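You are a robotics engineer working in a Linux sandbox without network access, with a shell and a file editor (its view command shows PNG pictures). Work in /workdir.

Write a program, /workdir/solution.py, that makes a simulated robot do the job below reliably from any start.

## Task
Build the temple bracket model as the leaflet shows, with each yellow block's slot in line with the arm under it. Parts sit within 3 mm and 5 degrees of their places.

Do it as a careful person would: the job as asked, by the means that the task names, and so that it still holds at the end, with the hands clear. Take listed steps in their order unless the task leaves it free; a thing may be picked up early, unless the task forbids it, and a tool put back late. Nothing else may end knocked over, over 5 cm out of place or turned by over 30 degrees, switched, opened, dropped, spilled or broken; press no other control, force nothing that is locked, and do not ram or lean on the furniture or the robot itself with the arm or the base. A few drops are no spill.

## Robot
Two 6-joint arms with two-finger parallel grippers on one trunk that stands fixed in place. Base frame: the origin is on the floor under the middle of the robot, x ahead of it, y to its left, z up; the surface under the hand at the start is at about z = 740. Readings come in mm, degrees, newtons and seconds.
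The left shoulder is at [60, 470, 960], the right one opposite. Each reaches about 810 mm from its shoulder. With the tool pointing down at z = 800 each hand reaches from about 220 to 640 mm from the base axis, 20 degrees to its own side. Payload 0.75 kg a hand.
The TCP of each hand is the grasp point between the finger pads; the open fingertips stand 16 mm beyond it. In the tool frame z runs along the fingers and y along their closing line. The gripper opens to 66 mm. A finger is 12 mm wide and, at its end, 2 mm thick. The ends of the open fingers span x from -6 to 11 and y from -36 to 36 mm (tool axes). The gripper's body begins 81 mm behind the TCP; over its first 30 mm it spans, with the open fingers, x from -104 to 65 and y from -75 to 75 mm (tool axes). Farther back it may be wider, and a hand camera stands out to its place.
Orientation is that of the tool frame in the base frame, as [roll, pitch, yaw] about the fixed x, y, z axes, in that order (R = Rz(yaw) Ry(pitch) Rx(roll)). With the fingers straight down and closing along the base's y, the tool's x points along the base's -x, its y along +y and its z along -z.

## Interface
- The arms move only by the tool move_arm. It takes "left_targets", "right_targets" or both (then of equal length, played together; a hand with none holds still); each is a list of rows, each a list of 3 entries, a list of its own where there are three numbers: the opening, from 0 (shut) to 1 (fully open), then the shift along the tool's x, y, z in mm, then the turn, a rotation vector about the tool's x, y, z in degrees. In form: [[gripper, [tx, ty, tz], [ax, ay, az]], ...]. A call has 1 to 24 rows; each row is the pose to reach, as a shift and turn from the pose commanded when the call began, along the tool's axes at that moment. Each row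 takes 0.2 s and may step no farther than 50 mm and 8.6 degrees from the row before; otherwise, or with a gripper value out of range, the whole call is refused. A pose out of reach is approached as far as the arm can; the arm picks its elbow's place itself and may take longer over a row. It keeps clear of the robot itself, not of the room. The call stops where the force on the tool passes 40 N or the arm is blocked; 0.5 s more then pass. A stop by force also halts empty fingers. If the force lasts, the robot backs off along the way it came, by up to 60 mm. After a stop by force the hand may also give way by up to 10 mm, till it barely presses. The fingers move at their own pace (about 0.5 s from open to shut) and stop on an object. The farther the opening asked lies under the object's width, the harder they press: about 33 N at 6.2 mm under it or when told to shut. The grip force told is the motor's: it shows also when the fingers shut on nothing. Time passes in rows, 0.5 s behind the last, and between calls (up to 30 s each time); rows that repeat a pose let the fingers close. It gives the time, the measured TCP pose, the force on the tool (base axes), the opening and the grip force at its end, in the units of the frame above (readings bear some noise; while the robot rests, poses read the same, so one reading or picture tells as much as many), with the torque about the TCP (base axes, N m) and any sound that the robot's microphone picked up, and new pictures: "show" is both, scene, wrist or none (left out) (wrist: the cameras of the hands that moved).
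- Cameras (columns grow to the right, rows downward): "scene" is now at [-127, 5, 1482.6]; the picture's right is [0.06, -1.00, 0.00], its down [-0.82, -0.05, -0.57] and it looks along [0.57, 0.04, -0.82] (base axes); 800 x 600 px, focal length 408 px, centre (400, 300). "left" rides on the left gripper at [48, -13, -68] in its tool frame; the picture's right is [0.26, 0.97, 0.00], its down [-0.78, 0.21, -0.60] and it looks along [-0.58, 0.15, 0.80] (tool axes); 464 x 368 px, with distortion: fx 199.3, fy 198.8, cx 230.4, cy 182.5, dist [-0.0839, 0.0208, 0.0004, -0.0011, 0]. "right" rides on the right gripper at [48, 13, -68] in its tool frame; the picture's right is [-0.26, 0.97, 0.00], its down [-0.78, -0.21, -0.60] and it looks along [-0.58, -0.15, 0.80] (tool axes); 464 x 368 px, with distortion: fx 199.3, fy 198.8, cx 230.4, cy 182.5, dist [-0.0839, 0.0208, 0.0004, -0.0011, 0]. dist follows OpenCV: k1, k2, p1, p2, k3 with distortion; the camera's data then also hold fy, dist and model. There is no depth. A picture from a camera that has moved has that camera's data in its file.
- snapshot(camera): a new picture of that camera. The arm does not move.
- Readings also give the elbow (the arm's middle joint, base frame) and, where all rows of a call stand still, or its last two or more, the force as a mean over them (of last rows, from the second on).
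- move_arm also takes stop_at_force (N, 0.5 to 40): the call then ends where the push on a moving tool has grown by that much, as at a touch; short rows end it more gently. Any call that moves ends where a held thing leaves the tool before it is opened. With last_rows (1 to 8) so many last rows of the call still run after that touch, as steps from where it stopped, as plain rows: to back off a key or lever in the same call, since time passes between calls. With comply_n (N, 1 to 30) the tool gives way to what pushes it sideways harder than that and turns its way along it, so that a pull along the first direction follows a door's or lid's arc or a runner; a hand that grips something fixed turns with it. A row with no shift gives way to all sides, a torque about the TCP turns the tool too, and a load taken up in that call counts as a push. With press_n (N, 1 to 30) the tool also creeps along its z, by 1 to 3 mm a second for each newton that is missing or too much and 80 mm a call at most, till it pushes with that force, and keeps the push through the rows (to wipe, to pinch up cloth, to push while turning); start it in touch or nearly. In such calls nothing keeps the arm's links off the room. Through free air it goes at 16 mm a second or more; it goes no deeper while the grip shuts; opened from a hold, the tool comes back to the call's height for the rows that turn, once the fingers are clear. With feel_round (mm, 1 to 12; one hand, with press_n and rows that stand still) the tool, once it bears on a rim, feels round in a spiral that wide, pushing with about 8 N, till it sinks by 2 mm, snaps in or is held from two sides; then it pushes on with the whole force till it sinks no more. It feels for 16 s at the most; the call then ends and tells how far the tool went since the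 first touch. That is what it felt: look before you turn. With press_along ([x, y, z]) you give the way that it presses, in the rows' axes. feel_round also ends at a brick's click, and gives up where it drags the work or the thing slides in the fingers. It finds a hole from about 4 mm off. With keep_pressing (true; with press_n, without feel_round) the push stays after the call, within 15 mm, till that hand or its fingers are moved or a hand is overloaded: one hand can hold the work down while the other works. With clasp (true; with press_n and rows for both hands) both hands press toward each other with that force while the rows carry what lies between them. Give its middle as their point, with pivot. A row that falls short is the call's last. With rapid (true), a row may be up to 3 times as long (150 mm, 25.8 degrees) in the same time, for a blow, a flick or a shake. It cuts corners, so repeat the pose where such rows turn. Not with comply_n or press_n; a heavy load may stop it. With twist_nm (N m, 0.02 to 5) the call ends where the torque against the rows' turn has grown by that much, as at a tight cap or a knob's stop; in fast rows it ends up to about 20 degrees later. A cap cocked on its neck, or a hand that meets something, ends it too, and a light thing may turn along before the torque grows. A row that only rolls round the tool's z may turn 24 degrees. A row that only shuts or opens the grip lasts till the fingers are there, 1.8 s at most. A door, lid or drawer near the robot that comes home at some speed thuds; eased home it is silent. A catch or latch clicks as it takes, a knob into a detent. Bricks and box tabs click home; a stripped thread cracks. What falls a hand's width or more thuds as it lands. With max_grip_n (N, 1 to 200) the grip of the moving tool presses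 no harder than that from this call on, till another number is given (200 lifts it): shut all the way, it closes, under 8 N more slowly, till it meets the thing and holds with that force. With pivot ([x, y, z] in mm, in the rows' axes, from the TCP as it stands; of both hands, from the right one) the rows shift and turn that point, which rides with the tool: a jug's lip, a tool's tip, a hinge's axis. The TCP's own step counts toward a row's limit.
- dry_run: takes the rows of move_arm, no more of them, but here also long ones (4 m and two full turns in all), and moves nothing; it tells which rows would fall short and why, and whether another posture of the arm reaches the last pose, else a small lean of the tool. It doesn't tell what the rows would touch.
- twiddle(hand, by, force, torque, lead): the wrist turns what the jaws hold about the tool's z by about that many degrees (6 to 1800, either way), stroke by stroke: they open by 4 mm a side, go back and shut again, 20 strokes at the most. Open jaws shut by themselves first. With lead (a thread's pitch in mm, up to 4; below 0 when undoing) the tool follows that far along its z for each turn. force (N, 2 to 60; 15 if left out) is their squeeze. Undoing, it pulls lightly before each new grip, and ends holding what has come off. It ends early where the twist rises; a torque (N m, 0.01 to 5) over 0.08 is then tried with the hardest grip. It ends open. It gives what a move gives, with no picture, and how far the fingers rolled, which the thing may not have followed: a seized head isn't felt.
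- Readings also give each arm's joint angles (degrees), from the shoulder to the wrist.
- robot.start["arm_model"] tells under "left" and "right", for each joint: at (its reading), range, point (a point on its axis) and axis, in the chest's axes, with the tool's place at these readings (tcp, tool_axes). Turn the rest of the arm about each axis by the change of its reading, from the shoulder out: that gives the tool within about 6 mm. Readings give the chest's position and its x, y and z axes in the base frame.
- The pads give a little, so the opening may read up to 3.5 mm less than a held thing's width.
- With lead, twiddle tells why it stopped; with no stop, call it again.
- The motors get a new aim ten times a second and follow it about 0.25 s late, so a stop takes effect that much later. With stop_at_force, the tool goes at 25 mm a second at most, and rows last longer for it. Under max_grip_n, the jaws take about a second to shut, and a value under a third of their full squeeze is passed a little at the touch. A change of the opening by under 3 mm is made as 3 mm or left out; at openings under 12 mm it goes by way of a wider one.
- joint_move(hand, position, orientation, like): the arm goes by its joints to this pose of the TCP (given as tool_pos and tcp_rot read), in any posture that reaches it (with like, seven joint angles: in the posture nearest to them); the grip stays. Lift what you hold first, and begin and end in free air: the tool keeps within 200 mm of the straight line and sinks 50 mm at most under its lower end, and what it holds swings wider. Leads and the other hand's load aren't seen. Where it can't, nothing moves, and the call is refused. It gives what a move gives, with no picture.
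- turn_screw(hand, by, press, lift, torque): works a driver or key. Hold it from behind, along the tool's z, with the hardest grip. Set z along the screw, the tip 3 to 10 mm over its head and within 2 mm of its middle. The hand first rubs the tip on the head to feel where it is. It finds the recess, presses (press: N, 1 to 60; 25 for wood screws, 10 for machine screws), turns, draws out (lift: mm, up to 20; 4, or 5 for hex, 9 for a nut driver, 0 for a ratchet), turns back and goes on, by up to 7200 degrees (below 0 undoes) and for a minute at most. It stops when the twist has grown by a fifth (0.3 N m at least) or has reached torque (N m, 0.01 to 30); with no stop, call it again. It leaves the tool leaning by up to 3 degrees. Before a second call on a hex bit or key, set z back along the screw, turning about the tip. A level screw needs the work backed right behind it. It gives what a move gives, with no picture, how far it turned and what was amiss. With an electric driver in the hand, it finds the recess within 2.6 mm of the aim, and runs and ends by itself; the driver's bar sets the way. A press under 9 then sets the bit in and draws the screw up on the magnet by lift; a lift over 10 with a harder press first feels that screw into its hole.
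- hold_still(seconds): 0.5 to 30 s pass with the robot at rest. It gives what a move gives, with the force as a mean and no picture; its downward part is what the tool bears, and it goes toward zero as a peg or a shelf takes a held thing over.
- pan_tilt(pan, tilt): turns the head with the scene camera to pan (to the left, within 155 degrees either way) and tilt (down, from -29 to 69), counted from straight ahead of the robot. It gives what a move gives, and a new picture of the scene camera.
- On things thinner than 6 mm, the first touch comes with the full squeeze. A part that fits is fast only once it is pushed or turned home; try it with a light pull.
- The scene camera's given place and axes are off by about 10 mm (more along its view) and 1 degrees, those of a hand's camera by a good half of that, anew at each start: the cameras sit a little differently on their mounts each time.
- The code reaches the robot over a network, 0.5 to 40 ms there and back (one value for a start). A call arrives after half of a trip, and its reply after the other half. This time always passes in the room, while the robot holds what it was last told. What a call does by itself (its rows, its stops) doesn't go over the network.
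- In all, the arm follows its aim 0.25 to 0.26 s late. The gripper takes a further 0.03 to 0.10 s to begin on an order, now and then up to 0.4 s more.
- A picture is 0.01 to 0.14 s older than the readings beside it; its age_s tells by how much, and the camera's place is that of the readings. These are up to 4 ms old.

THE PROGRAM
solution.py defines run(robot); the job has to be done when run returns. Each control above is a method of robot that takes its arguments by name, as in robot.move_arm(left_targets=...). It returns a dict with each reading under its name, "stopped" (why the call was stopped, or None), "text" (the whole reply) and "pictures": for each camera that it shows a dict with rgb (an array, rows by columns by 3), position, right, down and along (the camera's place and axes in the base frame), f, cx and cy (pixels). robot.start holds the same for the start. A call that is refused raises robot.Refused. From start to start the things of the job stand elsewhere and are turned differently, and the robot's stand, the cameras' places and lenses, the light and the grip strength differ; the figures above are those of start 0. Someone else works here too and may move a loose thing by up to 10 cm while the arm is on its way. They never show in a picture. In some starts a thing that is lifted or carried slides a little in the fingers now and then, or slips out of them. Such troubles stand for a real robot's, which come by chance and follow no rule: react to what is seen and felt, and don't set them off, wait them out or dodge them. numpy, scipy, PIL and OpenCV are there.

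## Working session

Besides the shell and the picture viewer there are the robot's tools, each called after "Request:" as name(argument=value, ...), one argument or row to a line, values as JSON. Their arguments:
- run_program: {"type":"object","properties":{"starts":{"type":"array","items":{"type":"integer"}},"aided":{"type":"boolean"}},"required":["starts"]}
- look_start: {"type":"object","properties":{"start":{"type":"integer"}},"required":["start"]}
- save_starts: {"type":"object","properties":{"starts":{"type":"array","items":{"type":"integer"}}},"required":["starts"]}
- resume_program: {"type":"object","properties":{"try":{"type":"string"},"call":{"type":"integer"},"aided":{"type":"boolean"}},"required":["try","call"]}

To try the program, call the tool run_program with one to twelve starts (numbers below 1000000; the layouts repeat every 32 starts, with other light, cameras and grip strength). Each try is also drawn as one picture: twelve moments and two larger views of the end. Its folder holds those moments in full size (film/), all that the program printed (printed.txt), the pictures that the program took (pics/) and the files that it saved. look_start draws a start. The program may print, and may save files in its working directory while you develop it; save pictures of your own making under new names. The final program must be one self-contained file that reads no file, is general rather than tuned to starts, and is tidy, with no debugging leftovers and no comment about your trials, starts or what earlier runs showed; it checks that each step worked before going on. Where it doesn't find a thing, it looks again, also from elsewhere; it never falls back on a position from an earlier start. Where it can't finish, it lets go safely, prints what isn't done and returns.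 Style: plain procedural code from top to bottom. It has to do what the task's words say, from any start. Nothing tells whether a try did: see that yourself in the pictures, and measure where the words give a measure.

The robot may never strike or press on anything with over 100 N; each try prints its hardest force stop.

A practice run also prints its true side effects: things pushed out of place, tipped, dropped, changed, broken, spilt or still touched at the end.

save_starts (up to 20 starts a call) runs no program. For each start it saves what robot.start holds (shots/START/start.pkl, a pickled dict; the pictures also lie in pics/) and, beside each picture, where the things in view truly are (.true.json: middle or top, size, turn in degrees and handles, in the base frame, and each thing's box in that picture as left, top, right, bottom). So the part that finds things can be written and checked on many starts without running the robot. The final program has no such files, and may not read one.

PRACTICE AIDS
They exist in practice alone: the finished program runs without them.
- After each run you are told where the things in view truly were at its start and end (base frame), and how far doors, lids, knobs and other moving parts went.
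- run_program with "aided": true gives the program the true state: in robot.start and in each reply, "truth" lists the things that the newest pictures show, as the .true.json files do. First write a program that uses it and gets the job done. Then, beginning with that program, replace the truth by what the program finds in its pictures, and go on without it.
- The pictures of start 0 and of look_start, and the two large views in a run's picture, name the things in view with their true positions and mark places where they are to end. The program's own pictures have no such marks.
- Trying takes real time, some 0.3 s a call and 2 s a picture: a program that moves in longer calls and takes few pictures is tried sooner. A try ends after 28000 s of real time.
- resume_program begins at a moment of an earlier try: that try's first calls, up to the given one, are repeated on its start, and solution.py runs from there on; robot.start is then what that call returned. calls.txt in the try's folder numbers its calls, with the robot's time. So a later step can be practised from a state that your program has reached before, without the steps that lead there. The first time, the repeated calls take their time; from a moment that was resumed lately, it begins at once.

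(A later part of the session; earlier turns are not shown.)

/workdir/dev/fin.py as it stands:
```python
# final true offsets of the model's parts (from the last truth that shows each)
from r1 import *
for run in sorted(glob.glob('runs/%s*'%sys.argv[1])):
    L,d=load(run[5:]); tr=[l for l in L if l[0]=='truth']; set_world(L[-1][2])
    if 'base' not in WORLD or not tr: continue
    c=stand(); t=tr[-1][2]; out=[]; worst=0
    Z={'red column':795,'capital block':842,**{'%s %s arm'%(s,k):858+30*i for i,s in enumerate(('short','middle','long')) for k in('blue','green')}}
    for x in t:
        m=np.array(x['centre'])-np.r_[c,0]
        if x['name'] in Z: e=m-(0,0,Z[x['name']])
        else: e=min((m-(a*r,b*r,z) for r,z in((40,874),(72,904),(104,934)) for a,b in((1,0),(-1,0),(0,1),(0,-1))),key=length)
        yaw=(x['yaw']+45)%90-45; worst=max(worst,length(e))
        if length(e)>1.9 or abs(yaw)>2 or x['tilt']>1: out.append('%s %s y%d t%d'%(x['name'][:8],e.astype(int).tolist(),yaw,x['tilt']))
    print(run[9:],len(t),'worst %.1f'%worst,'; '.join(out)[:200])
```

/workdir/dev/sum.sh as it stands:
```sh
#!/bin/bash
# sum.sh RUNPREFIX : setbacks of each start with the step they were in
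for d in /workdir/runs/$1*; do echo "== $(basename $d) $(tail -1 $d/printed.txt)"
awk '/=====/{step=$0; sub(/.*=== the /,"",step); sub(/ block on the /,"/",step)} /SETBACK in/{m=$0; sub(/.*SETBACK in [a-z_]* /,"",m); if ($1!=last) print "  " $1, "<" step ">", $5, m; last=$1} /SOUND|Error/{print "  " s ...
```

Request:
run_program(
  starts=[128,129,130,131,132,133,134,135,136,137],
  aided=true,
)

```text
start 128: the program ran to its end; ended at 1444 s after 983 calls; force stops 0; side effects: none; picture: runs/030_start128/film.png
truly, at the start (base frame, mm): red column middle [370.0, -95.0, 789.0], turned -90.0 degrees; capital block middle [401.0, -238.0, 754.0], turned -98.0 degrees; short blue arm middle [310.0, 70.0, 753.0], turned -85.0 degrees; short green arm middle [320.0, 279.0, 753.0], turned -75.0 degrees; bearing block middle [418.0, -5.0, 749.0], turned -80.0 degrees; bearing block middle [411.0, -175.0, 749.0], turned -65.0 degrees; bearing block middle [465.0, -191.0, 749.0], turned -95.0 degrees; bearing block middle [462.0, -236.0, 749.0], turned -92.0 degrees; middle blue arm middle [387.0, 232.0, 753.0], turned -91.0 degrees; middle green arm middle [437.0, 305.0, 753.0], turned -93.0 degrees; bearing block middle [500.0, -102.0, 749.0], turned -91.0 degrees; bearing block middle [520.0, -152.0, 749.0], turned -84.0 degrees; bearing block middle [437.0, -107.0, 749.0], turned -66.0 degrees; bearing block middle [437.0, -321.0, 749.0], turned -68.0 degrees; long blue arm middle [506.0, 393.0, 753.0], turned -85.0 degrees; long green arm middle [637.0, 323.0, 753.0], turned -55.0 degrees
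truly, at the end (base frame, mm): red column middle [520.0, 80.0, 795.0], turned 0.0 degrees; capital block middle [520.0, 80.0, 842.0], turned -90.0 degrees; short blue arm middle [520.0, 81.0, 858.0], turned -90.0 degrees; bearing block middle [521.0, 41.0, 874.0], turned 90.0 degrees; bearing block middle [449.0, 80.0, 904.0], turned 0.0 degrees; bearing block middle [522.0, 152.0, 904.0], turned -90.0 degrees; bearing block middle [521.0, -24.0, 934.0], turned 90.0 degrees; middle blue arm middle [521.0, 80.0, 888.0], turned -90.0 degrees; middle green arm middle [521.0, 80.0, 888.0], turned 0.0 degrees; bearing block middle [521.0, 120.0, 874.0], turned 90.0 degrees; bearing block middle [593.0, 80.0, 904.0], turned -180.0 degrees; bearing block middle [480.0, 80.0, 874.0], turned 0.0 degrees; bearing block middle [418.0, 80.0, 934.0], turned -180.0 degrees; long blue arm middle [522.0, 80.0, 918.0], turned -90.0 degrees; long green arm middle [522.0, 80.0, 918.0], turned 0.0 degrees; bearing block middle [521.0, 8.0, 904.0], turned -90.0 degrees
the model is built
placed 20 calls 983 cpu 309

start 129: the program ran to its end; ended at 1281 s after 849 calls; force stops 0; side effects: none; picture: runs/030_start129/film.png
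truly, at the start (base frame, mm): red column middle [320.0, -145.0, 789.0], turned -90.0 degrees; capital block middle [324.0, -268.0, 754.0], turned -88.0 degrees; short blue arm middle [370.0, 28.0, 753.0], turned -104.0 degrees; short green arm middle [350.0, 160.0, 753.0], turned -104.0 degrees; bearing block middle [496.0, -96.0, 749.0], turned -87.0 degrees; bearing block middle [428.0, -94.0, 749.0], turned -58.0 degrees; bearing block middle [401.0, -202.0, 749.0], turned -68.0 degrees; bearing block middle [381.0, -361.0, 749.0], turned -93.0 degrees; middle blue arm middle [341.0, 315.0, 753.0], turned -97.0 degrees; middle green arm middle [401.0, 292.0, 753.0], turned -90.0 degrees; bearing block middle [603.0, -118.0, 749.0], turned -94.0 degrees; bearing block middle [478.0, -188.0, 749.0], turned -115.0 degrees; bearing block middle [417.0, -300.0, 749.0], turned -67.0 degrees; bearing block middle [467.0, -315.0, 749.0], turned -89.0 degrees; long blue arm middle [450.0, 260.0, 753.0], turned -91.0 degrees; long green arm middle [530.0, 238.0, 753.0], turned -75.0 degrees
truly, at the end (base frame, mm): red column middle [470.0, 30.0, 795.0], turned 1.0 degrees; capital block middle [470.0, 30.0, 842.0], turned -89.0 degrees; short blue arm middle [470.0, 30.0, 858.0], turned -90.0 degrees; short green arm middle [470.0, 30.0, 858.0], turned -179.0 degrees; bearing block middle [471.0, -10.0, 874.0], turned -90.0 degrees; bearing block middle [470.0, 70.0, 874.0], turned 90.0 degrees; bearing block middle [470.0, 102.0, 904.0], turned 90.0 degrees; bearing block middle [366.0, 30.0, 934.0], turned 180.0 degrees; middle blue arm middle [470.0, 30.0, 888.0], turned -90.0 degrees; middle green arm middle [470.0, 31.0, 888.0], turned 1.0 degrees; bearing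 block middle [431.0, 30.0, 874.0], turned -179.0 degrees; bearing block middle [542.0, 31.0, 904.0], turned -180.0 degrees; bearing block middle [399.0, 30.0, 904.0], turned 1.0 degrees; bearing block middle [574.0, 31.0, 934.0], turned -180.0 degrees; long blue arm middle [470.0, 31.0, 918.0], turned -90.0 degrees; long green arm middle [470.0, 31.0, 918.0], turned 0.0 degrees
the model is built
placed 20 calls 849 cpu 257

start 130: the program ran to its end; ended at 1329 s after 999 calls; force stops 0; side effects: none; picture: runs/030_start130/film.png
truly, at the start (base frame, mm): red column middle [320.0, -245.0, 789.0], turned -90.0 degrees; capital block middle [293.0, -370.0, 754.0], turned -98.0 degrees; short blue arm middle [284.0, 18.0, 753.0], turned -85.0 degrees; short green arm middle [260.0, 144.0, 753.0], turned -89.0 degrees; bearing block middle [426.0, -222.0, 749.0], turned -82.0 degrees; bearing block middle [381.0, -320.0, 749.0], turned -109.0 degrees; bearing block middle [410.0, -376.0, 749.0], turned -103.0 degrees; bearing block middle [324.0, -445.0, 749.0], turned -65.0 degrees; middle blue arm middle [345.0, 161.0, 753.0], turned -90.0 degrees; middle green arm middle [399.0, 135.0, 753.0], turned -102.0 degrees; bearing block middle [590.0, -242.0, 749.0], turned -105.0 degrees; bearing block middle [596.0, -324.0, 749.0], turned -81.0 degrees; bearing block middle [442.0, -326.0, 749.0], turned -97.0 degrees; bearing block middle [387.0, -456.0, 749.0], turned -92.0 degrees; long blue arm middle [466.0, 187.0, 753.0], turned -96.0 degrees; long green arm middle [537.0, 232.0, 753.0], turned -84.0 degrees
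truly, at the end (base frame, mm): red column middle [470.0, -70.0, 795.0], turned 0.0 degrees; capital block middle [470.0, -69.0, 842.0], turned 0.0 degrees; short blue arm middle [470.0, -69.0, 858.0], turned -90.0 degrees; short green arm middle [471.0, -69.0, 858.0], turned -180.0 degrees; bearing block middle [510.0, -69.0, 874.0], turned -179.0 degrees; bearing block middle [470.0, 3.0, 904.0], turned -90.0 degrees; bearing block middle [471.0, -173.0, 934.0], turned 90.0 degrees; bearing block middle [367.0, -70.0, 934.0], turned 180.0 degrees; middle blue arm middle [470.0, -69.0, 888.0], turned -90.0 degrees; middle green arm middle [470.0, -69.0, 888.0], turned 0.0 degrees; bearing block middle [470.0, -29.0, 874.0], turned -90.0 degrees; bearing block middle [398.0, -70.0, 904.0], turned -179.0 degrees; bearing block middle [470.0, -141.0, 904.0], turned -90.0 degrees; bearing block middle [470.0, 34.0, 934.0], turned 90.0 degrees; long blue arm middle [470.0, -70.0, 918.0], turned -90.0 degrees; long green arm middle [471.0, -69.0, 918.0], turned -180.0 degrees
the column 1 has slipped out of the fingers; looking again
the column 1 does not go into its joint; looking again
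the column 1 has slipped out of the fingers; looking again
the model is built
placed 20 calls 999 cpu 257

start 131: the program ran to its end; ended at 1490 s after 953 calls; force stops 0; side effects: none; picture: runs/030_start131/film.png
truly, at the start (base frame, mm): red column middle [370.0, -95.0, 789.0], turned -90.0 degrees; capital block middle [371.0, -190.0, 754.0], turned -78.0 degrees; short blue arm middle [431.0, 167.0, 753.0], turned -89.0 degrees; short green arm middle [340.0, 313.0, 753.0], turned -99.0 degrees; bearing block middle [385.0, -35.0, 749.0], turned -85.0 degrees; bearing block middle [434.0, -120.0, 749.0], turned -77.0 degrees; bearing block middle [457.0, -231.0, 749.0], turned -101.0 degrees; bearing block middle [409.0, -262.0, 749.0], turned -77.0 degrees; middle blue arm middle [399.0, 346.0, 753.0], turned -97.0 degrees; middle green arm middle [447.0, 358.0, 753.0], turned -87.0 degrees; bearing block middle [628.0, -60.0, 749.0], turned -91.0 degrees; bearing block middle [484.0, -147.0, 749.0], turned -94.0 degrees; bearing block middle [636.0, -149.0, 749.0], turned -115.0 degrees; bearing block middle [570.0, -327.0, 749.0], turned -97.0 degrees; long blue arm middle [493.0, 294.0, 753.0], turned -93.0 degrees; long green arm middle [559.0, 317.0, 753.0], turned -98.0 degrees
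truly, at the end (base frame, mm): red column middle [520.0, 80.0, 795.0], turned 1.0 degrees; capital block middle [520.0, 80.0, 842.0], turned -90.0 degrees; short blue arm middle [520.0, 80.0, 858.0], turned -90.0 degrees; short green arm middle [520.0, 80.0, 858.0], turned -179.0 degrees; bearing block middle [521.0, 40.0, 874.0], turned -90.0 degrees; bearing block middle [521.0, 120.0, 874.0], turned -90.0 degrees; bearing block middle [449.0, 79.0, 904.0], turned -179.0 degrees; bearing block middle [624.0, 81.0, 934.0], turned -180.0 degrees; middle blue arm middle [521.0, 80.0, 888.0], turned -90.0 degrees; middle green arm middle [521.0, 80.0, 888.0], turned 1.0 degrees; bearing block middle [695.0, -83.0, 749.0], turned -89.0 degrees; bearing block middle [593.0, 81.0, 904.0], turned -179.0 degrees; bearing block middle [521.0, 8.0, 904.0], turned -90.0 degrees; bearing block middle [520.0, 184.0, 934.0], turned 90.0 degrees; long blue arm middle [520.0, 80.0, 918.0], turned -90.0 degrees; long green arm middle [520.0, 80.0, 918.0], turned 1.0 degrees
the column 1 is not seen in the fingers; looking again
the block 3 is not where it was; looking again
no grasp on the block is free; looking again
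no grasp on the block is free; looking again
no grasp on the block is free; looking again
no grasp on the block is free; looking again
no grasp on the block is free; looking again
no grasp on the block is free; looking again
no grasp on the block is free; looking again
no grasp on the block is free; looking again
no grasp on the block is free; looking again
not done: the near block on the long green
placed 19 calls 953 cpu 368

start 132: the program ran to its end; ended at 1643 s after 1176 calls; force stops 0; side effects: none; picture: runs/030_start132/film.png
truly, at the start (base frame, mm): red column middle [370.0, -95.0, 789.0], turned -90.0 degrees; capital block middle [398.0, -217.0, 754.0], turned -118.0 degrees; short blue arm middle [378.0, 28.0, 753.0], turned -78.0 degrees; short green arm middle [345.0, 312.0, 753.0], turned -94.0 degrees; bearing block middle [551.0, -20.0, 749.0], turned -126.0 degrees; bearing block middle [438.0, -76.0, 749.0], turned -122.0 degrees; bearing block middle [454.0, -146.0, 749.0], turned -88.0 degrees; bearing block middle [389.0, -308.0, 749.0], turned -101.0 degrees; middle blue arm middle [397.0, 313.0, 753.0], turned -94.0 degrees; middle green arm middle [444.0, 322.0, 753.0], turned -86.0 degrees; bearing block middle [539.0, -105.0, 749.0], turned -89.0 degrees; bearing block middle [633.0, -58.0, 749.0], turned -72.0 degrees; bearing block middle [533.0, -185.0, 749.0], turned -57.0 degrees; bearing block middle [476.0, -266.0, 749.0], turned -60.0 degrees; long blue arm middle [503.0, 350.0, 753.0], turned -90.0 degrees; long green arm middle [538.0, 396.0, 753.0], turned -89.0 degrees
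truly, at the end (base frame, mm): red column middle [520.0, 80.0, 795.0], turned 0.0 degrees; capital block middle [520.0, 80.0, 842.0], turned 0.0 degrees; short blue arm middle [520.0, 80.0, 858.0], turned -91.0 degrees; bearing block middle [520.0, 40.0, 874.0], turned 89.0 degrees; bearing block middle [481.0, 81.0, 874.0], turned -1.0 degrees; bearing block middle [521.0, 8.0, 904.0], turned -91.0 degrees; bearing block middle [418.0, 82.0, 934.0], turned 180.0 degrees; middle blue arm middle [521.0, 80.0, 888.0], turned -91.0 degrees; middle green arm middle [521.0, 81.0, 888.0], turned 0.0 degrees; bearing block middle [593.0, 80.0, 904.0], turned 180.0 degrees; bearing block middle [521.0, 119.0, 874.0], turned -91.0 degrees; bearing block middle [449.0, 81.0, 904.0], turned 0.0 degrees; bearing block middle [523.0, 184.0, 934.0], turned 90.0 degrees; long blue arm middle [522.0, 80.0, 918.0], turned 89.0 degrees; long green arm middle [522.0, 81.0, 918.0], turned 179.0 degrees; bearing block middle [522.0, 152.0, 904.0], turned -91.0 degrees
the model is built
placed 20 calls 1176 cpu 344

start 133: the program ran to its end; ended at 1325 s after 881 calls; force stops 0; side effects: none; picture: runs/030_start133/film.png
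truly, at the start (base frame, mm): red column middle [320.0, -145.0, 789.0], turned -90.0 degrees; capital block middle [350.0, -224.0, 754.0], turned -102.0 degrees; short blue arm middle [302.0, 41.0, 753.0], turned -98.0 degrees; short green arm middle [260.0, 243.0, 753.0], turned -90.0 degrees; bearing block middle [367.0, -15.0, 749.0], turned -102.0 degrees; bearing block middle [435.0, -101.0, 749.0], turned -53.0 degrees; bearing block middle [422.0, -238.0, 749.0], turned -81.0 degrees; bearing block middle [362.0, -301.0, 749.0], turned -92.0 degrees; middle blue arm middle [339.0, 283.0, 753.0], turned -92.0 degrees; middle green arm middle [393.0, 186.0, 753.0], turned -96.0 degrees; bearing block middle [552.0, -90.0, 749.0], turned -122.0 degrees; bearing block middle [440.0, -152.0, 749.0], turned -85.0 degrees; bearing block middle [590.0, -244.0, 749.0], turned -69.0 degrees; bearing block middle [472.0, -359.0, 749.0], turned -101.0 degrees; long blue arm middle [443.0, 297.0, 753.0], turned -95.0 degrees; long green arm middle [512.0, 340.0, 753.0], turned -103.0 degrees
truly, at the end (base frame, mm): red column middle [470.0, 30.0, 795.0], turned 0.0 degrees; capital block middle [470.0, 30.0, 842.0], turned 1.0 degrees; short blue arm middle [470.0, 30.0, 858.0], turned -89.0 degrees; short green arm middle [470.0, 30.0, 858.0], turned 1.0 degrees; bearing block middle [471.0, -10.0, 874.0], turned -89.0 degrees; bearing block middle [470.0, 102.0, 904.0], turned 91.0 degrees; bearing block middle [471.0, -73.0, 934.0], turned -89.0 degrees; middle blue arm middle [471.0, 30.0, 888.0], turned -89.0 degrees; middle green arm middle [471.0, 30.0, 888.0], turned 0.0 degrees; bearing block middle [470.0, 70.0, 874.0], turned -89.0 degrees; bearing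 block middle [431.0, 30.0, 874.0], turned -179.0 degrees; bearing block middle [399.0, 30.0, 904.0], turned -180.0 degrees; bearing block middle [366.0, 30.0, 934.0], turned 180.0 degrees; long blue arm middle [470.0, 31.0, 918.0], turned -90.0 degrees; long green arm middle [470.0, 30.0, 918.0], turned -180.0 degrees; bearing block middle [471.0, -42.0, 904.0], turned -90.0 degrees
the short green 1 is not where it was; looking again
the model is built
placed 20 calls 881 cpu 285

start 134: the program ran to its end; ended at 1641 s after 1142 calls; force stops 0; side effects: none; picture: runs/030_start134/film.png
truly, at the start (base frame, mm): red column middle [370.0, -95.0, 789.0], turned -90.0 degrees; capital block middle [347.0, -168.0, 754.0], turned -96.0 degrees; short blue arm middle [346.0, 111.0, 753.0], turned -58.0 degrees; short green arm middle [327.0, 316.0, 753.0], turned -88.0 degrees; bearing block middle [467.0, -63.0, 749.0], turned -114.0 degrees; bearing block middle [461.0, -164.0, 749.0], turned -106.0 degrees; bearing block middle [412.0, -189.0, 749.0], turned -78.0 degrees; bearing block middle [455.0, -290.0, 749.0], turned -62.0 degrees; middle blue arm middle [403.0, 330.0, 753.0], turned -102.0 degrees; middle green arm middle [465.0, 286.0, 753.0], turned -99.0 degrees; bearing block middle [617.0, -26.0, 749.0], turned -85.0 degrees; bearing block middle [518.0, -149.0, 749.0], turned -95.0 degrees; bearing block middle [644.0, -94.0, 749.0], turned -62.0 degrees; bearing block middle [515.0, -263.0, 749.0], turned -96.0 degrees; long blue arm middle [535.0, 389.0, 753.0], turned -82.0 degrees; long green arm middle [628.0, 284.0, 753.0], turned -82.0 degrees
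truly, at the end (base frame, mm): red column middle [520.0, 80.0, 795.0], turned 1.0 degrees; capital block middle [520.0, 80.0, 842.0], turned -89.0 degrees; short blue arm middle [520.0, 80.0, 858.0], turned -90.0 degrees; bearing block middle [521.0, 8.0, 904.0], turned 90.0 degrees; bearing block middle [448.0, 79.0, 904.0], turned 0.0 degrees; bearing block middle [522.0, 183.0, 934.0], turned 90.0 degrees; middle blue arm middle [521.0, 79.0, 888.0], turned -90.0 degrees; middle green arm middle [520.0, 79.0, 888.0], turned 0.0 degrees; bearing block middle [625.0, 79.0, 934.0], turned 0.0 degrees; bearing block middle [480.0, 79.0, 874.0], turned -180.0 degrees; bearing block middle [520.0, 119.0, 874.0], turned -90.0 degrees; bearing block middle [521.0, -25.0, 934.0], turned -89.0 degrees; long blue arm middle [521.0, 79.0, 918.0], turned 90.0 degrees; long green arm middle [521.0, 79.0, 918.0], turned 0.0 degrees; bearing block middle [520.0, 40.0, 874.0], turned 90.0 degrees; bearing block middle [521.0, 151.0, 904.0], turned -90.0 degrees
the block 4 is not seen in the fingers; looking again
the model is built
placed 20 calls 1142 cpu 351

start 135: the program ran to its end; ended at 1710 s after 1251 calls; force stops 0; side effects: none; picture: runs/030_start135/film.png
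truly, at the start (base frame, mm): red column middle [320.0, -145.0, 789.0], turned -90.0 degrees; capital block middle [306.0, -229.0, 754.0], turned -68.0 degrees; short blue arm middle [259.0, 24.0, 753.0], turned -91.0 degrees; short green arm middle [281.0, 248.0, 753.0], turned -116.0 degrees; bearing block middle [391.0, -78.0, 749.0], turned -75.0 degrees; bearing block middle [449.0, -98.0, 749.0], turned -70.0 degrees; bearing block middle [408.0, -262.0, 749.0], turned -83.0 degrees; bearing block middle [294.0, -302.0, 749.0], turned -112.0 degrees; middle blue arm middle [352.0, 226.0, 753.0], turned -90.0 degrees; middle green arm middle [396.0, 292.0, 753.0], turned -95.0 degrees; bearing block middle [600.0, -112.0, 749.0], turned -125.0 degrees; bearing block middle [458.0, -213.0, 749.0], turned -101.0 degrees; bearing block middle [396.0, -186.0, 749.0], turned -112.0 degrees; bearing block middle [593.0, -217.0, 749.0], turned -93.0 degrees; long blue arm middle [459.0, 278.0, 753.0], turned -98.0 degrees; long green arm middle [540.0, 291.0, 753.0], turned -81.0 degrees
truly, at the end (base frame, mm): red column middle [470.0, 30.0, 795.0], turned 0.0 degrees; capital block middle [470.0, 30.0, 842.0], turned -90.0 degrees; short blue arm middle [470.0, 30.0, 858.0], turned -90.0 degrees; short green arm middle [470.0, 30.0, 858.0], turned 1.0 degrees; bearing block middle [470.0, 70.0, 874.0], turned -90.0 degrees; bearing block middle [470.0, -10.0, 874.0], turned -90.0 degrees; bearing block middle [471.0, -72.0, 934.0], turned -89.0 degrees; bearing block middle [469.0, 135.0, 934.0], turned -89.0 degrees; middle blue arm middle [470.0, 31.0, 888.0], turned -89.0 degrees; middle green arm middle [470.0, 31.0, 888.0], turned 1.0 degrees; bearing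 block middle [430.0, 30.0, 874.0], turned -179.0 degrees; bearing block middle [469.0, 103.0, 904.0], turned 91.0 degrees; bearing block middle [471.0, -40.0, 904.0], turned -89.0 degrees; bearing block middle [574.0, 33.0, 934.0], turned -179.0 degrees; long blue arm middle [470.0, 31.0, 918.0], turned -89.0 degrees; long green arm middle [470.0, 32.0, 918.0], turned 1.0 degrees
the short blue 1 has slipped out of the fingers; looking again
the right hand does not get to its place; looking again
the left hand does not get to its place; looking again
the model is built
placed 20 calls 1251 cpu 331

start 136: the program ran to its end; ended at 1034 s after 773 calls; force stops 0; side effects: none; picture: runs/030_start136/film.png
truly, at the start (base frame, mm): red column middle [320.0, -245.0, 789.0], turned -90.0 degrees; capital block middle [322.0, -386.0, 754.0], turned -56.0 degrees; short blue arm middle [344.0, -87.0, 753.0], turned -111.0 degrees; short green arm middle [284.0, 155.0, 753.0], turned -92.0 degrees; bearing block middle [519.0, -183.0, 749.0], turned -98.0 degrees; bearing block middle [351.0, -311.0, 749.0], turned -71.0 degrees; bearing block middle [412.0, -296.0, 749.0], turned -123.0 degrees; bearing block middle [390.0, -391.0, 749.0], turned -88.0 degrees; middle blue arm middle [346.0, 126.0, 753.0], turned -95.0 degrees; middle green arm middle [392.0, 182.0, 753.0], turned -92.0 degrees; bearing block middle [432.0, -229.0, 749.0], turned -55.0 degrees; bearing block middle [490.0, -309.0, 749.0], turned -90.0 degrees; bearing block middle [594.0, -236.0, 749.0], turned -86.0 degrees; bearing block middle [592.0, -361.0, 749.0], turned -124.0 degrees; long blue arm middle [453.0, 222.0, 753.0], turned -87.0 degrees; long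 green arm middle [545.0, 223.0, 753.0], turned -64.0 degrees
truly, at the end (base frame, mm): red column middle [470.0, -70.0, 795.0], turned -90.0 degrees; capital block middle [470.0, -69.0, 842.0], turned -180.0 degrees; short blue arm middle [470.0, -69.0, 858.0], turned -89.0 degrees; short green arm middle [470.0, -69.0, 858.0], turned -180.0 degrees; bearing block middle [510.0, -69.0, 874.0], turned 180.0 degrees; bearing block middle [399.0, -69.0, 904.0], turned 0.0 degrees; bearing block middle [470.0, -141.0, 904.0], turned -90.0 degrees; bearing block middle [470.0, 34.0, 934.0], turned -90.0 degrees; middle blue arm middle [470.0, -69.0, 888.0], turned -90.0 degrees; middle green arm middle [470.0, -69.0, 888.0], turned 0.0 degrees; bearing block middle [470.0, -29.0, 874.0], turned -89.0 degrees; bearing block middle [470.0, 2.0, 904.0], turned 90.0 degrees; bearing block middle [542.0, -70.0, 904.0], turned 180.0 degrees; bearing block middle [574.0, -70.0, 934.0], turned 180.0 degrees; long blue arm middle [470.0, -70.0, 918.0], turned -90.0 degrees; long green arm middle [471.0, -70.0, 918.0], turned 180.0 degrees
the model is built
placed 20 calls 773 cpu 208

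start 137: the program ran to its end; ended at 1147 s after 754 calls; force stops 0; side effects: none; picture: runs/030_start137/film.png
truly, at the start (base frame, mm): red column middle [370.0, -95.0, 789.0], turned -90.0 degrees; capital block middle [392.0, -188.0, 754.0], turned -76.0 degrees; short blue arm middle [374.0, 143.0, 753.0], turned -83.0 degrees; short green arm middle [345.0, 330.0, 753.0], turned -79.0 degrees; bearing block middle [348.0, 8.0, 749.0], turned -62.0 degrees; bearing block middle [467.0, -85.0, 749.0], turned -119.0 degrees; bearing block middle [463.0, -137.0, 749.0], turned -80.0 degrees; bearing block middle [432.0, -276.0, 749.0], turned -84.0 degrees; middle blue arm middle [396.0, 324.0, 753.0], turned -88.0 degrees; middle green arm middle [443.0, 277.0, 753.0], turned -93.0 degrees; bearing block middle [609.0, -41.0, 749.0], turned -55.0 degrees; bearing block middle [532.0, -67.0, 749.0], turned -59.0 degrees; bearing block middle [508.0, -220.0, 749.0], turned -59.0 degrees; bearing block middle [520.0, -284.0, 749.0], turned -104.0 degrees; long blue arm middle [492.0, 331.0, 753.0], turned -91.0 degrees; long green arm middle [550.0, 325.0, 753.0], turned -94.0 degrees
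truly, at the end (base frame, mm): red column middle [520.0, 80.0, 795.0], turned 0.0 degrees; capital block middle [520.0, 80.0, 842.0], turned 180.0 degrees; short blue arm middle [521.0, 80.0, 858.0], turned -90.0 degrees; short green arm middle [520.0, 80.0, 858.0], turned -180.0 degrees; bearing block middle [520.0, 8.0, 904.0], turned -89.0 degrees; bearing block middle [592.0, 80.0, 904.0], turned -180.0 degrees; bearing block middle [520.0, 152.0, 904.0], turned 89.0 degrees; bearing block middle [432.0, -276.0, 749.0], turned -84.0 degrees; middle blue arm middle [520.0, 80.0, 888.0], turned -90.0 degrees; middle green arm middle [520.0, 80.0, 888.0], turned 0.0 degrees; bearing block middle [560.0, 80.0, 874.0], turned 0.0 degrees; bearing block middle [481.0, 80.0, 874.0], turned 0.0 degrees; bearing block middle [508.0, -220.0, 749.0], turned -59.0 degrees; bearing block middle [520.0, -284.0, 749.0], turned -104.0 degrees; long blue arm middle [531.0, 336.0, 748.0], turned -97.0 degrees; long green arm middle [556.0, 325.0, 753.0], turned -95.0 degrees
the long blue 1 has slipped out of the fingers; looking again
no grasp on the long blue is free; looking again
no grasp on the long blue is free; looking again
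no grasp on the long blue is free; looking again
no grasp on the long blue is free; looking again
no grasp on the long blue is free; looking again
no grasp on the long blue is free; looking again
no grasp on the long blue is free; looking again
no grasp on the long blue is free; looking again
not done: the long blue, the long green, the far block on the long green, the right block on the long blue, the left block on the long blue, the near block on the long green
placed 14 calls 754 cpu 253
```

```bash
cd /workdir && dev/sum.sh 030 5 && python3 dev/fin.py 030
```

```text
== 030_start128 placed 20 calls 983 cpu 309
== 030_start129 placed 20 calls 849 cpu 257
== 030_start130 placed 20 calls 999 cpu 257
  [43 <column> pick the column 1 has slipped out of the fingers
  [192 <column> insert the column 1 does not go into its joint
  [216 <column> travel the column 1 has slipped out of the fingers
== 030_start131 placed 19 calls 953 cpu 368
  [47 <column> insert the column 1 is not seen in the fingers
  [238 <far/short green> pick the block 3 is not where it was
  [941 <near/long green> build_step no grasp on the block is free
  [946 <near/long green> build_step no grasp on the block is free
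  [947 <near/long green> build_step no grasp on the block is free
== 030_start132 placed 20 calls 1176 cpu 344
== 030_start133 placed 20 calls 881 cpu 285
  [142 <short green> pick the short green 1 is not where it was
== 030_start134 placed 20 calls 1142 cpu 351
  [244 <far/short green> pick the block 4 is not seen in the fingers
== 030_start135 placed 20 calls 1251 cpu 331
  [136 <short blue> pick the short blue 1 has slipped out of the fingers
  [286 <short blue> insert the right hand does not get to its place
  [1069 <far/long green> insert the left hand does not get to its place
== 030_start136 placed 20 calls 773 cpu 208
== 030_start137 placed 14 calls 754 cpu 253
  [737 <long blue> travel the long blue 1 has slipped out of the fingers
  [745 <long blue> build_step no grasp on the long blue is free
  [748 <long blue> build_step no grasp on the long blue is free
  [749 <long blue> build_step no grasp on the long blue is free
  [750 <long blue> build_step no grasp on the long blue is free
start128 16 worst 2.0 bearing  [2, 0, 0] y0 t0; bearing  [2, 0, 0] y0 t0; long blu [2, 0, 0] y0 t0; long gre [2, 0, 0] y0 t0
start129 16 worst 1.0 
start130 16 worst 1.4 
start131 16 worst 245.8 bearing  [135, -163, -125] y1 t0
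start132 16 worst 3.0 bearing  [2, 2, 0] y0 t0; bearing  [3, 0, 0] y0 t0; long blu [2, 0, 0] y-1 t0; long gre [2, 1, 0] y-1 t0
start133 16 worst 1.4 
start134 16 worst 2.2 bearing  [2, -1, 0] y0 t0
start135 16 worst 3.0 bearing  [1, 2, 0] y1 t0; bearing  [1, 2, 0] y1 t0; bearing  [0, 3, 0] y1 t0; long gre [0, 2, 0] y1 t0
start136 16 worst 1.4 
start137 16 worst 324.8 bearing  [-88, -252, -185] y6 t0; bearing  [-12, -196, -185] y31 t0; bearing  [0, -260, -185] y-14 t0; long blu [11, 256, -170] y-7 t90; long gre [36, 245, -165] y-5 t0
```

```bash
cd /workdir && cat src/p4.py; cat dev/x1.py; cat dev/r1.py
```

```text
# ---------------------------------------------------------------- choosing grasps

FINGER_ROOM = 6.0
TRIED, SHUNNED = [], []  # holds and spots on the table that have let the robot down


def reaching(along, tips, tilt):
    """The tool's pose with its pads at x = `along`, closing along y, and the fingertips at height `tips`."""
    T = pitched(-tilt) @ DOWN
    return pose((along - apply(T, (2.3, 0, 9))[0], 0, tips - apply(T, FINGERTIP)[:, 2].min())) @ T


def upright_styles(kind):
    """Poses of the tool on a part, each with a cost. The fingers close on two of its upright sides."""
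    tilts = (-45, -30, -15, 0, 10, 20, 30, 38, 45, 52)
    if kind == 'block':
        sites, tilts = [(0, 0, 0, 4.5), (0.8, 90, 0, 3.5), (0.4, 0, -3, 8)], tilts + (48, 56)
    elif kind in ('column', 'capital'):
        sites, tilts = [(0, 0, 0, 55 if kind == 'column' else 8)], tilts + (-60, 60, 70)
    else:
        sites = [(along / 100 + (along / 60) ** 4 + tips / 20, 0, side * along, tips)
                 for along in (17, 26, 36, 44, 60, 76, 92) if along < SHAPES[kind]['high'][0]
                 for side in (1, -1) for tips in (5, 10.5)]
    return [(cost + ((tilt - 10) / 50) ** 2, yawed(heading) @ reaching(along, tips, tilt))
            for (cost, heading, along, tips), tilt in itertools.product(sites, tilts)]


def lying_styles(kind, up):
    """The same for a part that has tipped over; `up` is the vertical in its frame."""
    centre, closings, sites = (0, 0, 50 if kind == 'column' else 14 if kind == 'capital' else 10), np.eye(3)[:2], [0]
    if kind == 'column':
        closings, sites = np.cross([up], (0, 0, 1)), [0, -20, 18]
    elif kind not in ('block', 'capital'):
        closings = np.eye(3)[1:]
        sites = [along for along in (-58, -40, -26, -17, 17, 26, 40, 58) if abs(along) < SHAPES[kind]['high'][0] - 25]
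    styles = []
    for closing, along, tilt in itertools.product(np.r_[closings, -closings], sites, (-30, -15, 0, 15, 30, 45)):
        if abs(closing @ up) < 0.4:
            closing, ahead = (axis / length(axis) for axis in (closing, np.cross(closing, up)))
            frame = pose(centre, np.c_[ahead, closing, np.cross(ahead, closing)])
            styles.append(((along / 60) ** 2 + ((tilt - 10) / 50) ** 2, frame @ reaching(along, -4, tilt)))
    return styles


def crowding(hand, T, width, obstacles):
    """How close the opened hand comes to other things on its way down to T; infinite where it is too close."""
    fingers, rest = 8, 25
    for height in (0, 18, 40):
        bodies = hand_bodies(hand, raised(T, height), width + 2 * FINGER_ROOM)
        fingers = gap(bodies[:2], obstacles, fingers)
        rest = gap(bodies[2:], obstacles + bodies_of(['table']), rest)
        if fingers < 1 or rest < 6 or min(apply(U, shape['pieces'][0])[:, 2].min() for shape, U in bodies[:2]) < TABLE + 2.5:
            return np.inf
    return 3 * (1 - fingers / 8) ** 2 + 2 * (1 - rest / 25) ** 2


def reach_cost(hand, T):
    return max(strain(hand, raised(T, 12)), strain(hand, T), strain(hand, pulled_in(hand, raised(T, 40))))


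def bodies_besides(part):
    return bodies_of(name for name in things() if name not in (part, 'table'))


def manner(hand, grasp):
    """What tells one way of holding a part from another: the hand, its tilt and how deep it reaches."""
    return hand, *grasp[2].round(1)


def holds(kind, T, obstacles):
    """For each hand and style: the cost of holding a part at pose T so, the hand, and the better way round.

    What has been tried in vain costs more.
    """
    styles, turns = (upright_styles(kind), symmetries(kind)) if is_upright(T) else (lying_styles(kind, T[2, :3]), [np.eye(4)])
    for hand, (cost, style) in itertools.product(HANDS, styles):
        best = (np.inf, hand, style)
        for grasp in sorted((turn @ style for turn in turns), key=lambda G: reach_cost(hand, T @ G)):
            total = cost / 2 + TRIED.count(manner(hand, style)) / 2 + reach_cost(hand, T @ grasp)
            if total < best[0]:
                best = min(best, (total + crowding(hand, T @ grasp, grip_width(kind, grasp), obstacles), hand, grasp), key=first)
        yield best


def cheapest(options, count):
    return sorted((option for option in options if option[0] < np.inf), key=first)[:count]


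def leaning(roll):
    return pose((0, 0, 13), (roll, 0, 0)) @ pose((0, 0, -13))


def slanting_holds(part):
    """Holds for a part that can't be met squarely: a far block on its near end or across its corners, and an arm
    with the hand leaning away from what stands beside it."""
    kind, T, obstacles, styles, found = WORLD[part]['kind'], pose_of(part), bodies_besides(part), [], []
    if kind == 'block' and is_upright(T):
        sites = list(itertools.product((0, 10, 20), (0, -5, -10))) + [(32, 0), (40, -3), (45, -5)]
        styles = [((slant / 35) ** 2 - along / 20, yawed(heading + side * slant) @ reaching(along, 4.5, tilt))
                  for heading, side, (slant, along), tilt in itertools.product((0, 90), (1, -1), sites, (30, 38, 45, 49, 52))]
    elif kind not in ('column', 'capital') and is_upright(T):
        styles = [(cost / 2 + abs(roll) / 100, leaning(roll) @ style)
                  for cost, style in upright_styles(kind) for roll in (-18, -10, 10, 18)]
    options = [(cost + TRIED.count(manner(hand, style)) / 2 + reach_cost(hand, T @ turn @ style), hand, turn @ style)
               for hand, (cost, style), turn in itertools.product(HANDS, styles, symmetries(kind))]
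    for cost, hand, grasp in cheapest(options, 600):
        if len(found) < 40:
            found += cheapest([(cost + crowding(hand, T @ grasp, grip_width(kind, grasp), obstacles), hand, grasp)], 1)
    return cheapest(found, 3)


def squeezed(kind, grasp):
    """A grasp once the fingers have closed: a part that they meet at a small slant turns square, and a block
    slips ahead."""
    slant = (np.degrees(np.arctan2(grasp[1, 1], grasp[0, 1])) + 45) % 90 - 45
    if kind == 'block' and abs(slant) < 25:
        return yawed(-slant) @ pose(-abs(slant) / 4 * grasp[:3, 2] * (1, 1, 0)) @ grasp
    roll = np.degrees(np.arctan2(grasp[2, 1], abs(grasp[1, 1]))) * np.sign(grasp[1, 1])
    return leaning(-roll) @ grasp if 0.1 < abs(grasp[2, 1]) < 0.5 else grasp


def on_table(shape, T):
    """Whether a shape lies among the places where things stood at first, and so clear of the table's edges."""
    sides = WORLD['table']['sides']
    return (apply(T, shape['skin'])[:, :2] @ sides[:, :2].T + sides[:, 2]).max() < 3


def free_places(part, rest, room):
    """Poses on the table at which a part that lies as in `rest` has so much room all round."""
    kind, shape, obstacles = WORLD[part]['kind'], WORLD[part]['shape'], bodies_besides(part)
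    x, y = pose_of('base')[:2, 3]
    for spot in itertools.product(x + np.arange(-200, 100, room + 4), y + np.arange(-390, 391, room + 6)):
        if (gap([(SHAPES['block'], pose((*spot, TABLE)))], obstacles, room) >= room
                and all(length(spot - other) > 60 for other in SHUNNED)):
            for heading in range(0, 360 // len(symmetries(kind)) if is_upright(rest) else 360, 30):
                T = levelled(kind, pose((*spot, 0), (0, 0, heading)) @ rest)
                if on_table(shape, T) and gap([(shape, T)], obstacles, room) >= room:
                    yield T


def plan_relay(part, picks, places, room, later=()):
    """A carry to a free spot where one of the `places` holds can take the part up again, also when the `later`
    bodies have been added."""
    kind, obstacles = WORLD[part]['kind'], bodies_besides(part)
    picks, places = ([(cost, hand, grasp, turn @ squeezed(kind, grasp)) for cost, hand, grasp in choices
                      for turn in symmetries(kind)] for choices in (picks, places))
    options, plans = [], []
    for T in free_places(part, np.eye(4), room):
        down, up = (cheapest([(cost + reach_cost(hand, T @ held), hand, grasp, held) for cost, hand, grasp, held in choices], 1)
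                    for choices in (picks, places))
        if down and up:
            options.append((down[0][0] + up[0][0], T, down[0], up[0]))
    for cost, T, (_, hand, grasp, relabelled), (_, taker, _, taken) in cheapest(options, 400):
        if plans and cost > min(plans, key=first)[0]:
            break
        width = grip_width(kind, grasp)
        cost += crowding(hand, T @ relabelled, width, obstacles) + crowding(taker, T @ taken, width, obstacles + list(later))
        plans.append((cost, [(pick, hand, grasp, relabelled), (set_down, T)]))
    return cheapest(plans, 1)


def leave_room(kind, giver, given, taken):
    """Whether two hands can hold a part at once with these grasps, and each can back off along its fingers."""
    for backs in ((0, 0), (20, 0), (0, 20), (45, 0), (0, 45)):
        one, other = (gripper_bodies(hand, grasp @ pose((0, 0, -back)), grip_width(kind, grasp) + 2 * FINGER_ROOM)
                      for hand, grasp, back in zip((giver, other_hand(giver)), (given, taken), backs))
        if gap(one[2:], other, 18) < 18 or gap(one[:2], other[2:], 18) < 18 or gap(one[:2], other[:2], 4) < 4:
            return False
    return True


def meeting_pose(part, giver, given, taken):
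    """A pose of the part in free air at which both hands reach their grasps, with its cost."""
    taker, obstacles, options = other_hand(giver), bodies_besides(part) + bodies_of(['table']), []
    for spot, heading, tilt, roll in itertools.product(((310, 0, 960), (330, 0, 1080)), range(-120, 121, 30),
                                                       range(0, 101, 25), range(0, 360, 30)):
        T = pose(spot, (0, 0, heading)) @ pitched(-tilt) @ DOWN @ yawed(roll) @ pose(turn=given[:3, :3].T)
        cost = strain(giver, T @ given) + (spot[2] - 960) / 200
        if cost < 3:
            options.append((cost + max(strain(taker, T @ taken @ pose((0, 0, -back))) for back in (0, 65)), T))
    for cost, T in cheapest(options, 20):
        giving = hand_bodies(giver, T @ given)
        taking = [body for back in (0, 65) for body in hand_bodies(taker, T @ taken @ pose((0, 0, -back)), FULL_OPENING)]
        if gap(giving + taking + [(WORLD[part]['shape'], T)], obstacles, 40) >= 40 and gap(giving[4:], taking, 40) >= 40:
            return cost, T
    return np.inf, None


def can_set_down(grasp):
    """Whether a part that is held so can be set upright on the table."""
    return abs(grasp[2, 1]) < 0.2 and grasp[2, 2] < 0 and -0.72 < grasp[2, 0] < 0.52


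def plan_handover(part, picks, places):
    """A carry in which one hand passes the part to the other, to go on to its seat or to be set down upright."""
    kind = WORLD[part]['kind']
    takes = [(cost, hand, grasp, []) for cost, hand, grasp in places]
    if not is_upright(pose_of(part)):
        takes += [(cost + 2, hand, grasp, [(put_away,)])
                  for hand in HANDS for cost, grasp in upright_styles(kind) if can_set_down(grasp)]
    pairs = [(taking + giving, giver, given, turn @ grasp, grasp, then)
             for (giving, giver, given), (taking, taker, grasp, then) in itertools.product(picks, takes) if giver != taker
             for turn in symmetries(kind) if given[:3, 2] @ (turn @ grasp)[:3, 2] < 0.3]
    plans = []
    for cost, giver, given, taken, relabelled, then in cheapest(pairs, 3000):
        if len(plans) < 8 and leave_room(kind, giver, given, taken):
            strained, T = meeting_pose(part, giver, given, taken)
            plans += cheapest([(cost + strained, [(pick, giver, given, given), (hand_over, T, taken, relabelled)] + then)], 1)
    return cheapest(plans, 1)


def plan(candidates, seat):
    """The next carry toward a seat: the part, and its moves, each a function with its further arguments.

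    The part goes there directly, by way of a spot on the table, or from hand to hand. Failing all that, it is
    put somewhere else.
    """
    kind, last_resort = WORLD[candidates[0]]['kind'], []
    at_seat = list(holds(kind, seat, bodies_besides(candidates[0])))
    places = cheapest(at_seat, 60)
    for part in candidates if places else ():
        at_part = list(holds(kind, pose_of(part), bodies_besides(part)))
        picks = cheapest(at_part, 40) or slanting_holds(part)
        if not picks:
            continue
        if is_upright(pose_of(part)):
            plans = cheapest([(taken[0] + left[0], [(pick, *taken[1:], left[2])]) for taken, left in zip(at_part, at_seat)], 1)
            detour = 6.5 if kind == 'column' else 1.5
            if not plans or plans[0][0] > picks[0][0] + places[0][0] + detour:
                plans += [(cost + detour, moves) for cost, moves in plan_relay(part, picks[:3], places[:4], 22)]
            plans = plans or plan_relay(part, picks[:3], places[:4], 9)
        else:
            plans = [(cost, [(pick, hand, grasp, grasp), (put_away,)]) for cost, hand, grasp in picks if can_set_down(grasp)]
        plans = plans or plan_handover(part, picks, places)
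        if plans:
            return part, cheapest(plans, 1)[0][1]
        _, hand, grasp = picks[0]
        last_resort.append((part, [(pick, hand, grasp, grasp), (put_away,)]))
    if not last_resort:
        raise Setback(f'no grasp on the {kind} is free')
    return last_resort[0]


def model_before(step):
    """The model's bodies as they will stand when a step is due."""
    poses, bodies = {'base': pose_of('base')}, []
    for name, kind, carrier, home, _ in itertools.takewhile(lambda other: other[0] != step[0], leaflet_steps()):
        poses[name] = poses[carrier] @ home
        bodies.append((SHAPES[kind], poses[name]))
    return bodies


def hemmed_in(part, step):
    """Whether the model will have left no easy grasp on a loose part when a step is due."""
    obstacles = model_before(step) + bodies_of(['leaflet', 'base'])
    return not any(cost < 2.5 for cost, *_ in holds(WORLD[part]['kind'], pose_of(part), obstacles))
from rv import *
L,d=load(sys.argv[1])
l=[l for l in L if l[0]=='plan' and l[1]>=int(sys.argv[2])][0]
set_world(l[2]); c,seat=l[3],l[4]; kind=WORLD[c[0]]['kind']
print('seat',as_vector(seat), 'leaflet',as_vector(pose_of('leaflet')),'errors',WORLD['left']['error'][6:9],WORLD['right']['error'][6:9])
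for lab,T in [('seat',seat)]+[(n,pose_of(n)) for n in c]:
    r=list(holds(kind,T,bodies_besides(lab))); print(lab,as_vector(T)[[0,1,5]],' '.join('%s%d:%.1f'%(x[1][0],i%(len(r)//2),x[0]) for i,x in enumerate(r) if x[0]<np.inf)[:400])
    r=list(holds(kind,T,bodies_of(['base']))); print('    free',' '.join('%s%d:%.1f'%(x[1][0],i%(len(r)//2),x[0]) for i,x in enumerate(r) if x[0]<np.inf)[:400])
# labelled check of discover() for fallen parts: r1.py RUNS
from rv import *
NAME={'block':'bearing block','capital':'capital block','column':'red column'}
def cases(runs):
    for run in runs:
        L,d=load(run); tr=[l for l in L if l[0]=='truth']
        for l in L:
            if l[0]=='discover' and l[1][0]['camera'] in HANDS and len(l[4])>1 and l[4][1]:
                yield run,l,picture_of(d,L,l[1][0]),[x for t in tr if t[1]==l[1][0]['call'] for x in t[2]]
def truth_for(kind,T,truth):
    col=[x for x in truth if x['name']==NAME.get(kind,kind+' arm')]
    m=apply(T,SHAPES[kind]['middle'])[:2]-pose_of('base')[:2,3]+STAND
    return min([(length(m-x['centre'][:2]),x['tilt'],x['centre'][2],x['yaw']) for x in col]+[(99,-1,0,0)])
def stand():
    b=pose_of('base')[:2,3]; return min(np.array([(520,80),(470,30),(470,-70),(470,-170)]),key=lambda s:length(s-b))
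if __name__=='__main__':
    for run,l,p,truth in cases(sys.argv[1:]):
        set_world(l[2]); STAND=stand(); t=time.time(); discover(p,*l[4]); out=[]
        for n in WORLD:
            if n not in l[2]:
                T=pose_of(n); e,tilt,z,yaw=truth_for(WORLD[n]['kind'],T,truth); mt=np.degrees(np.arccos(T[2,2].clip(-1,1)))
                out.append('%s tilt %.0f/%d z %.0f/%d err %.1f %s'%(n,mt,tilt,apply(T,WORLD[n]['shape']['middle'])[2],z,e,'?' if e>25 else 'ok' if e<4 and abs(mt-tilt)<8 else 'BAD'))
        print(run[4:],p['call'],l[4][0][0],'; '.join(out) or 'NONE','%.1fs'%(time.time()-t))
```

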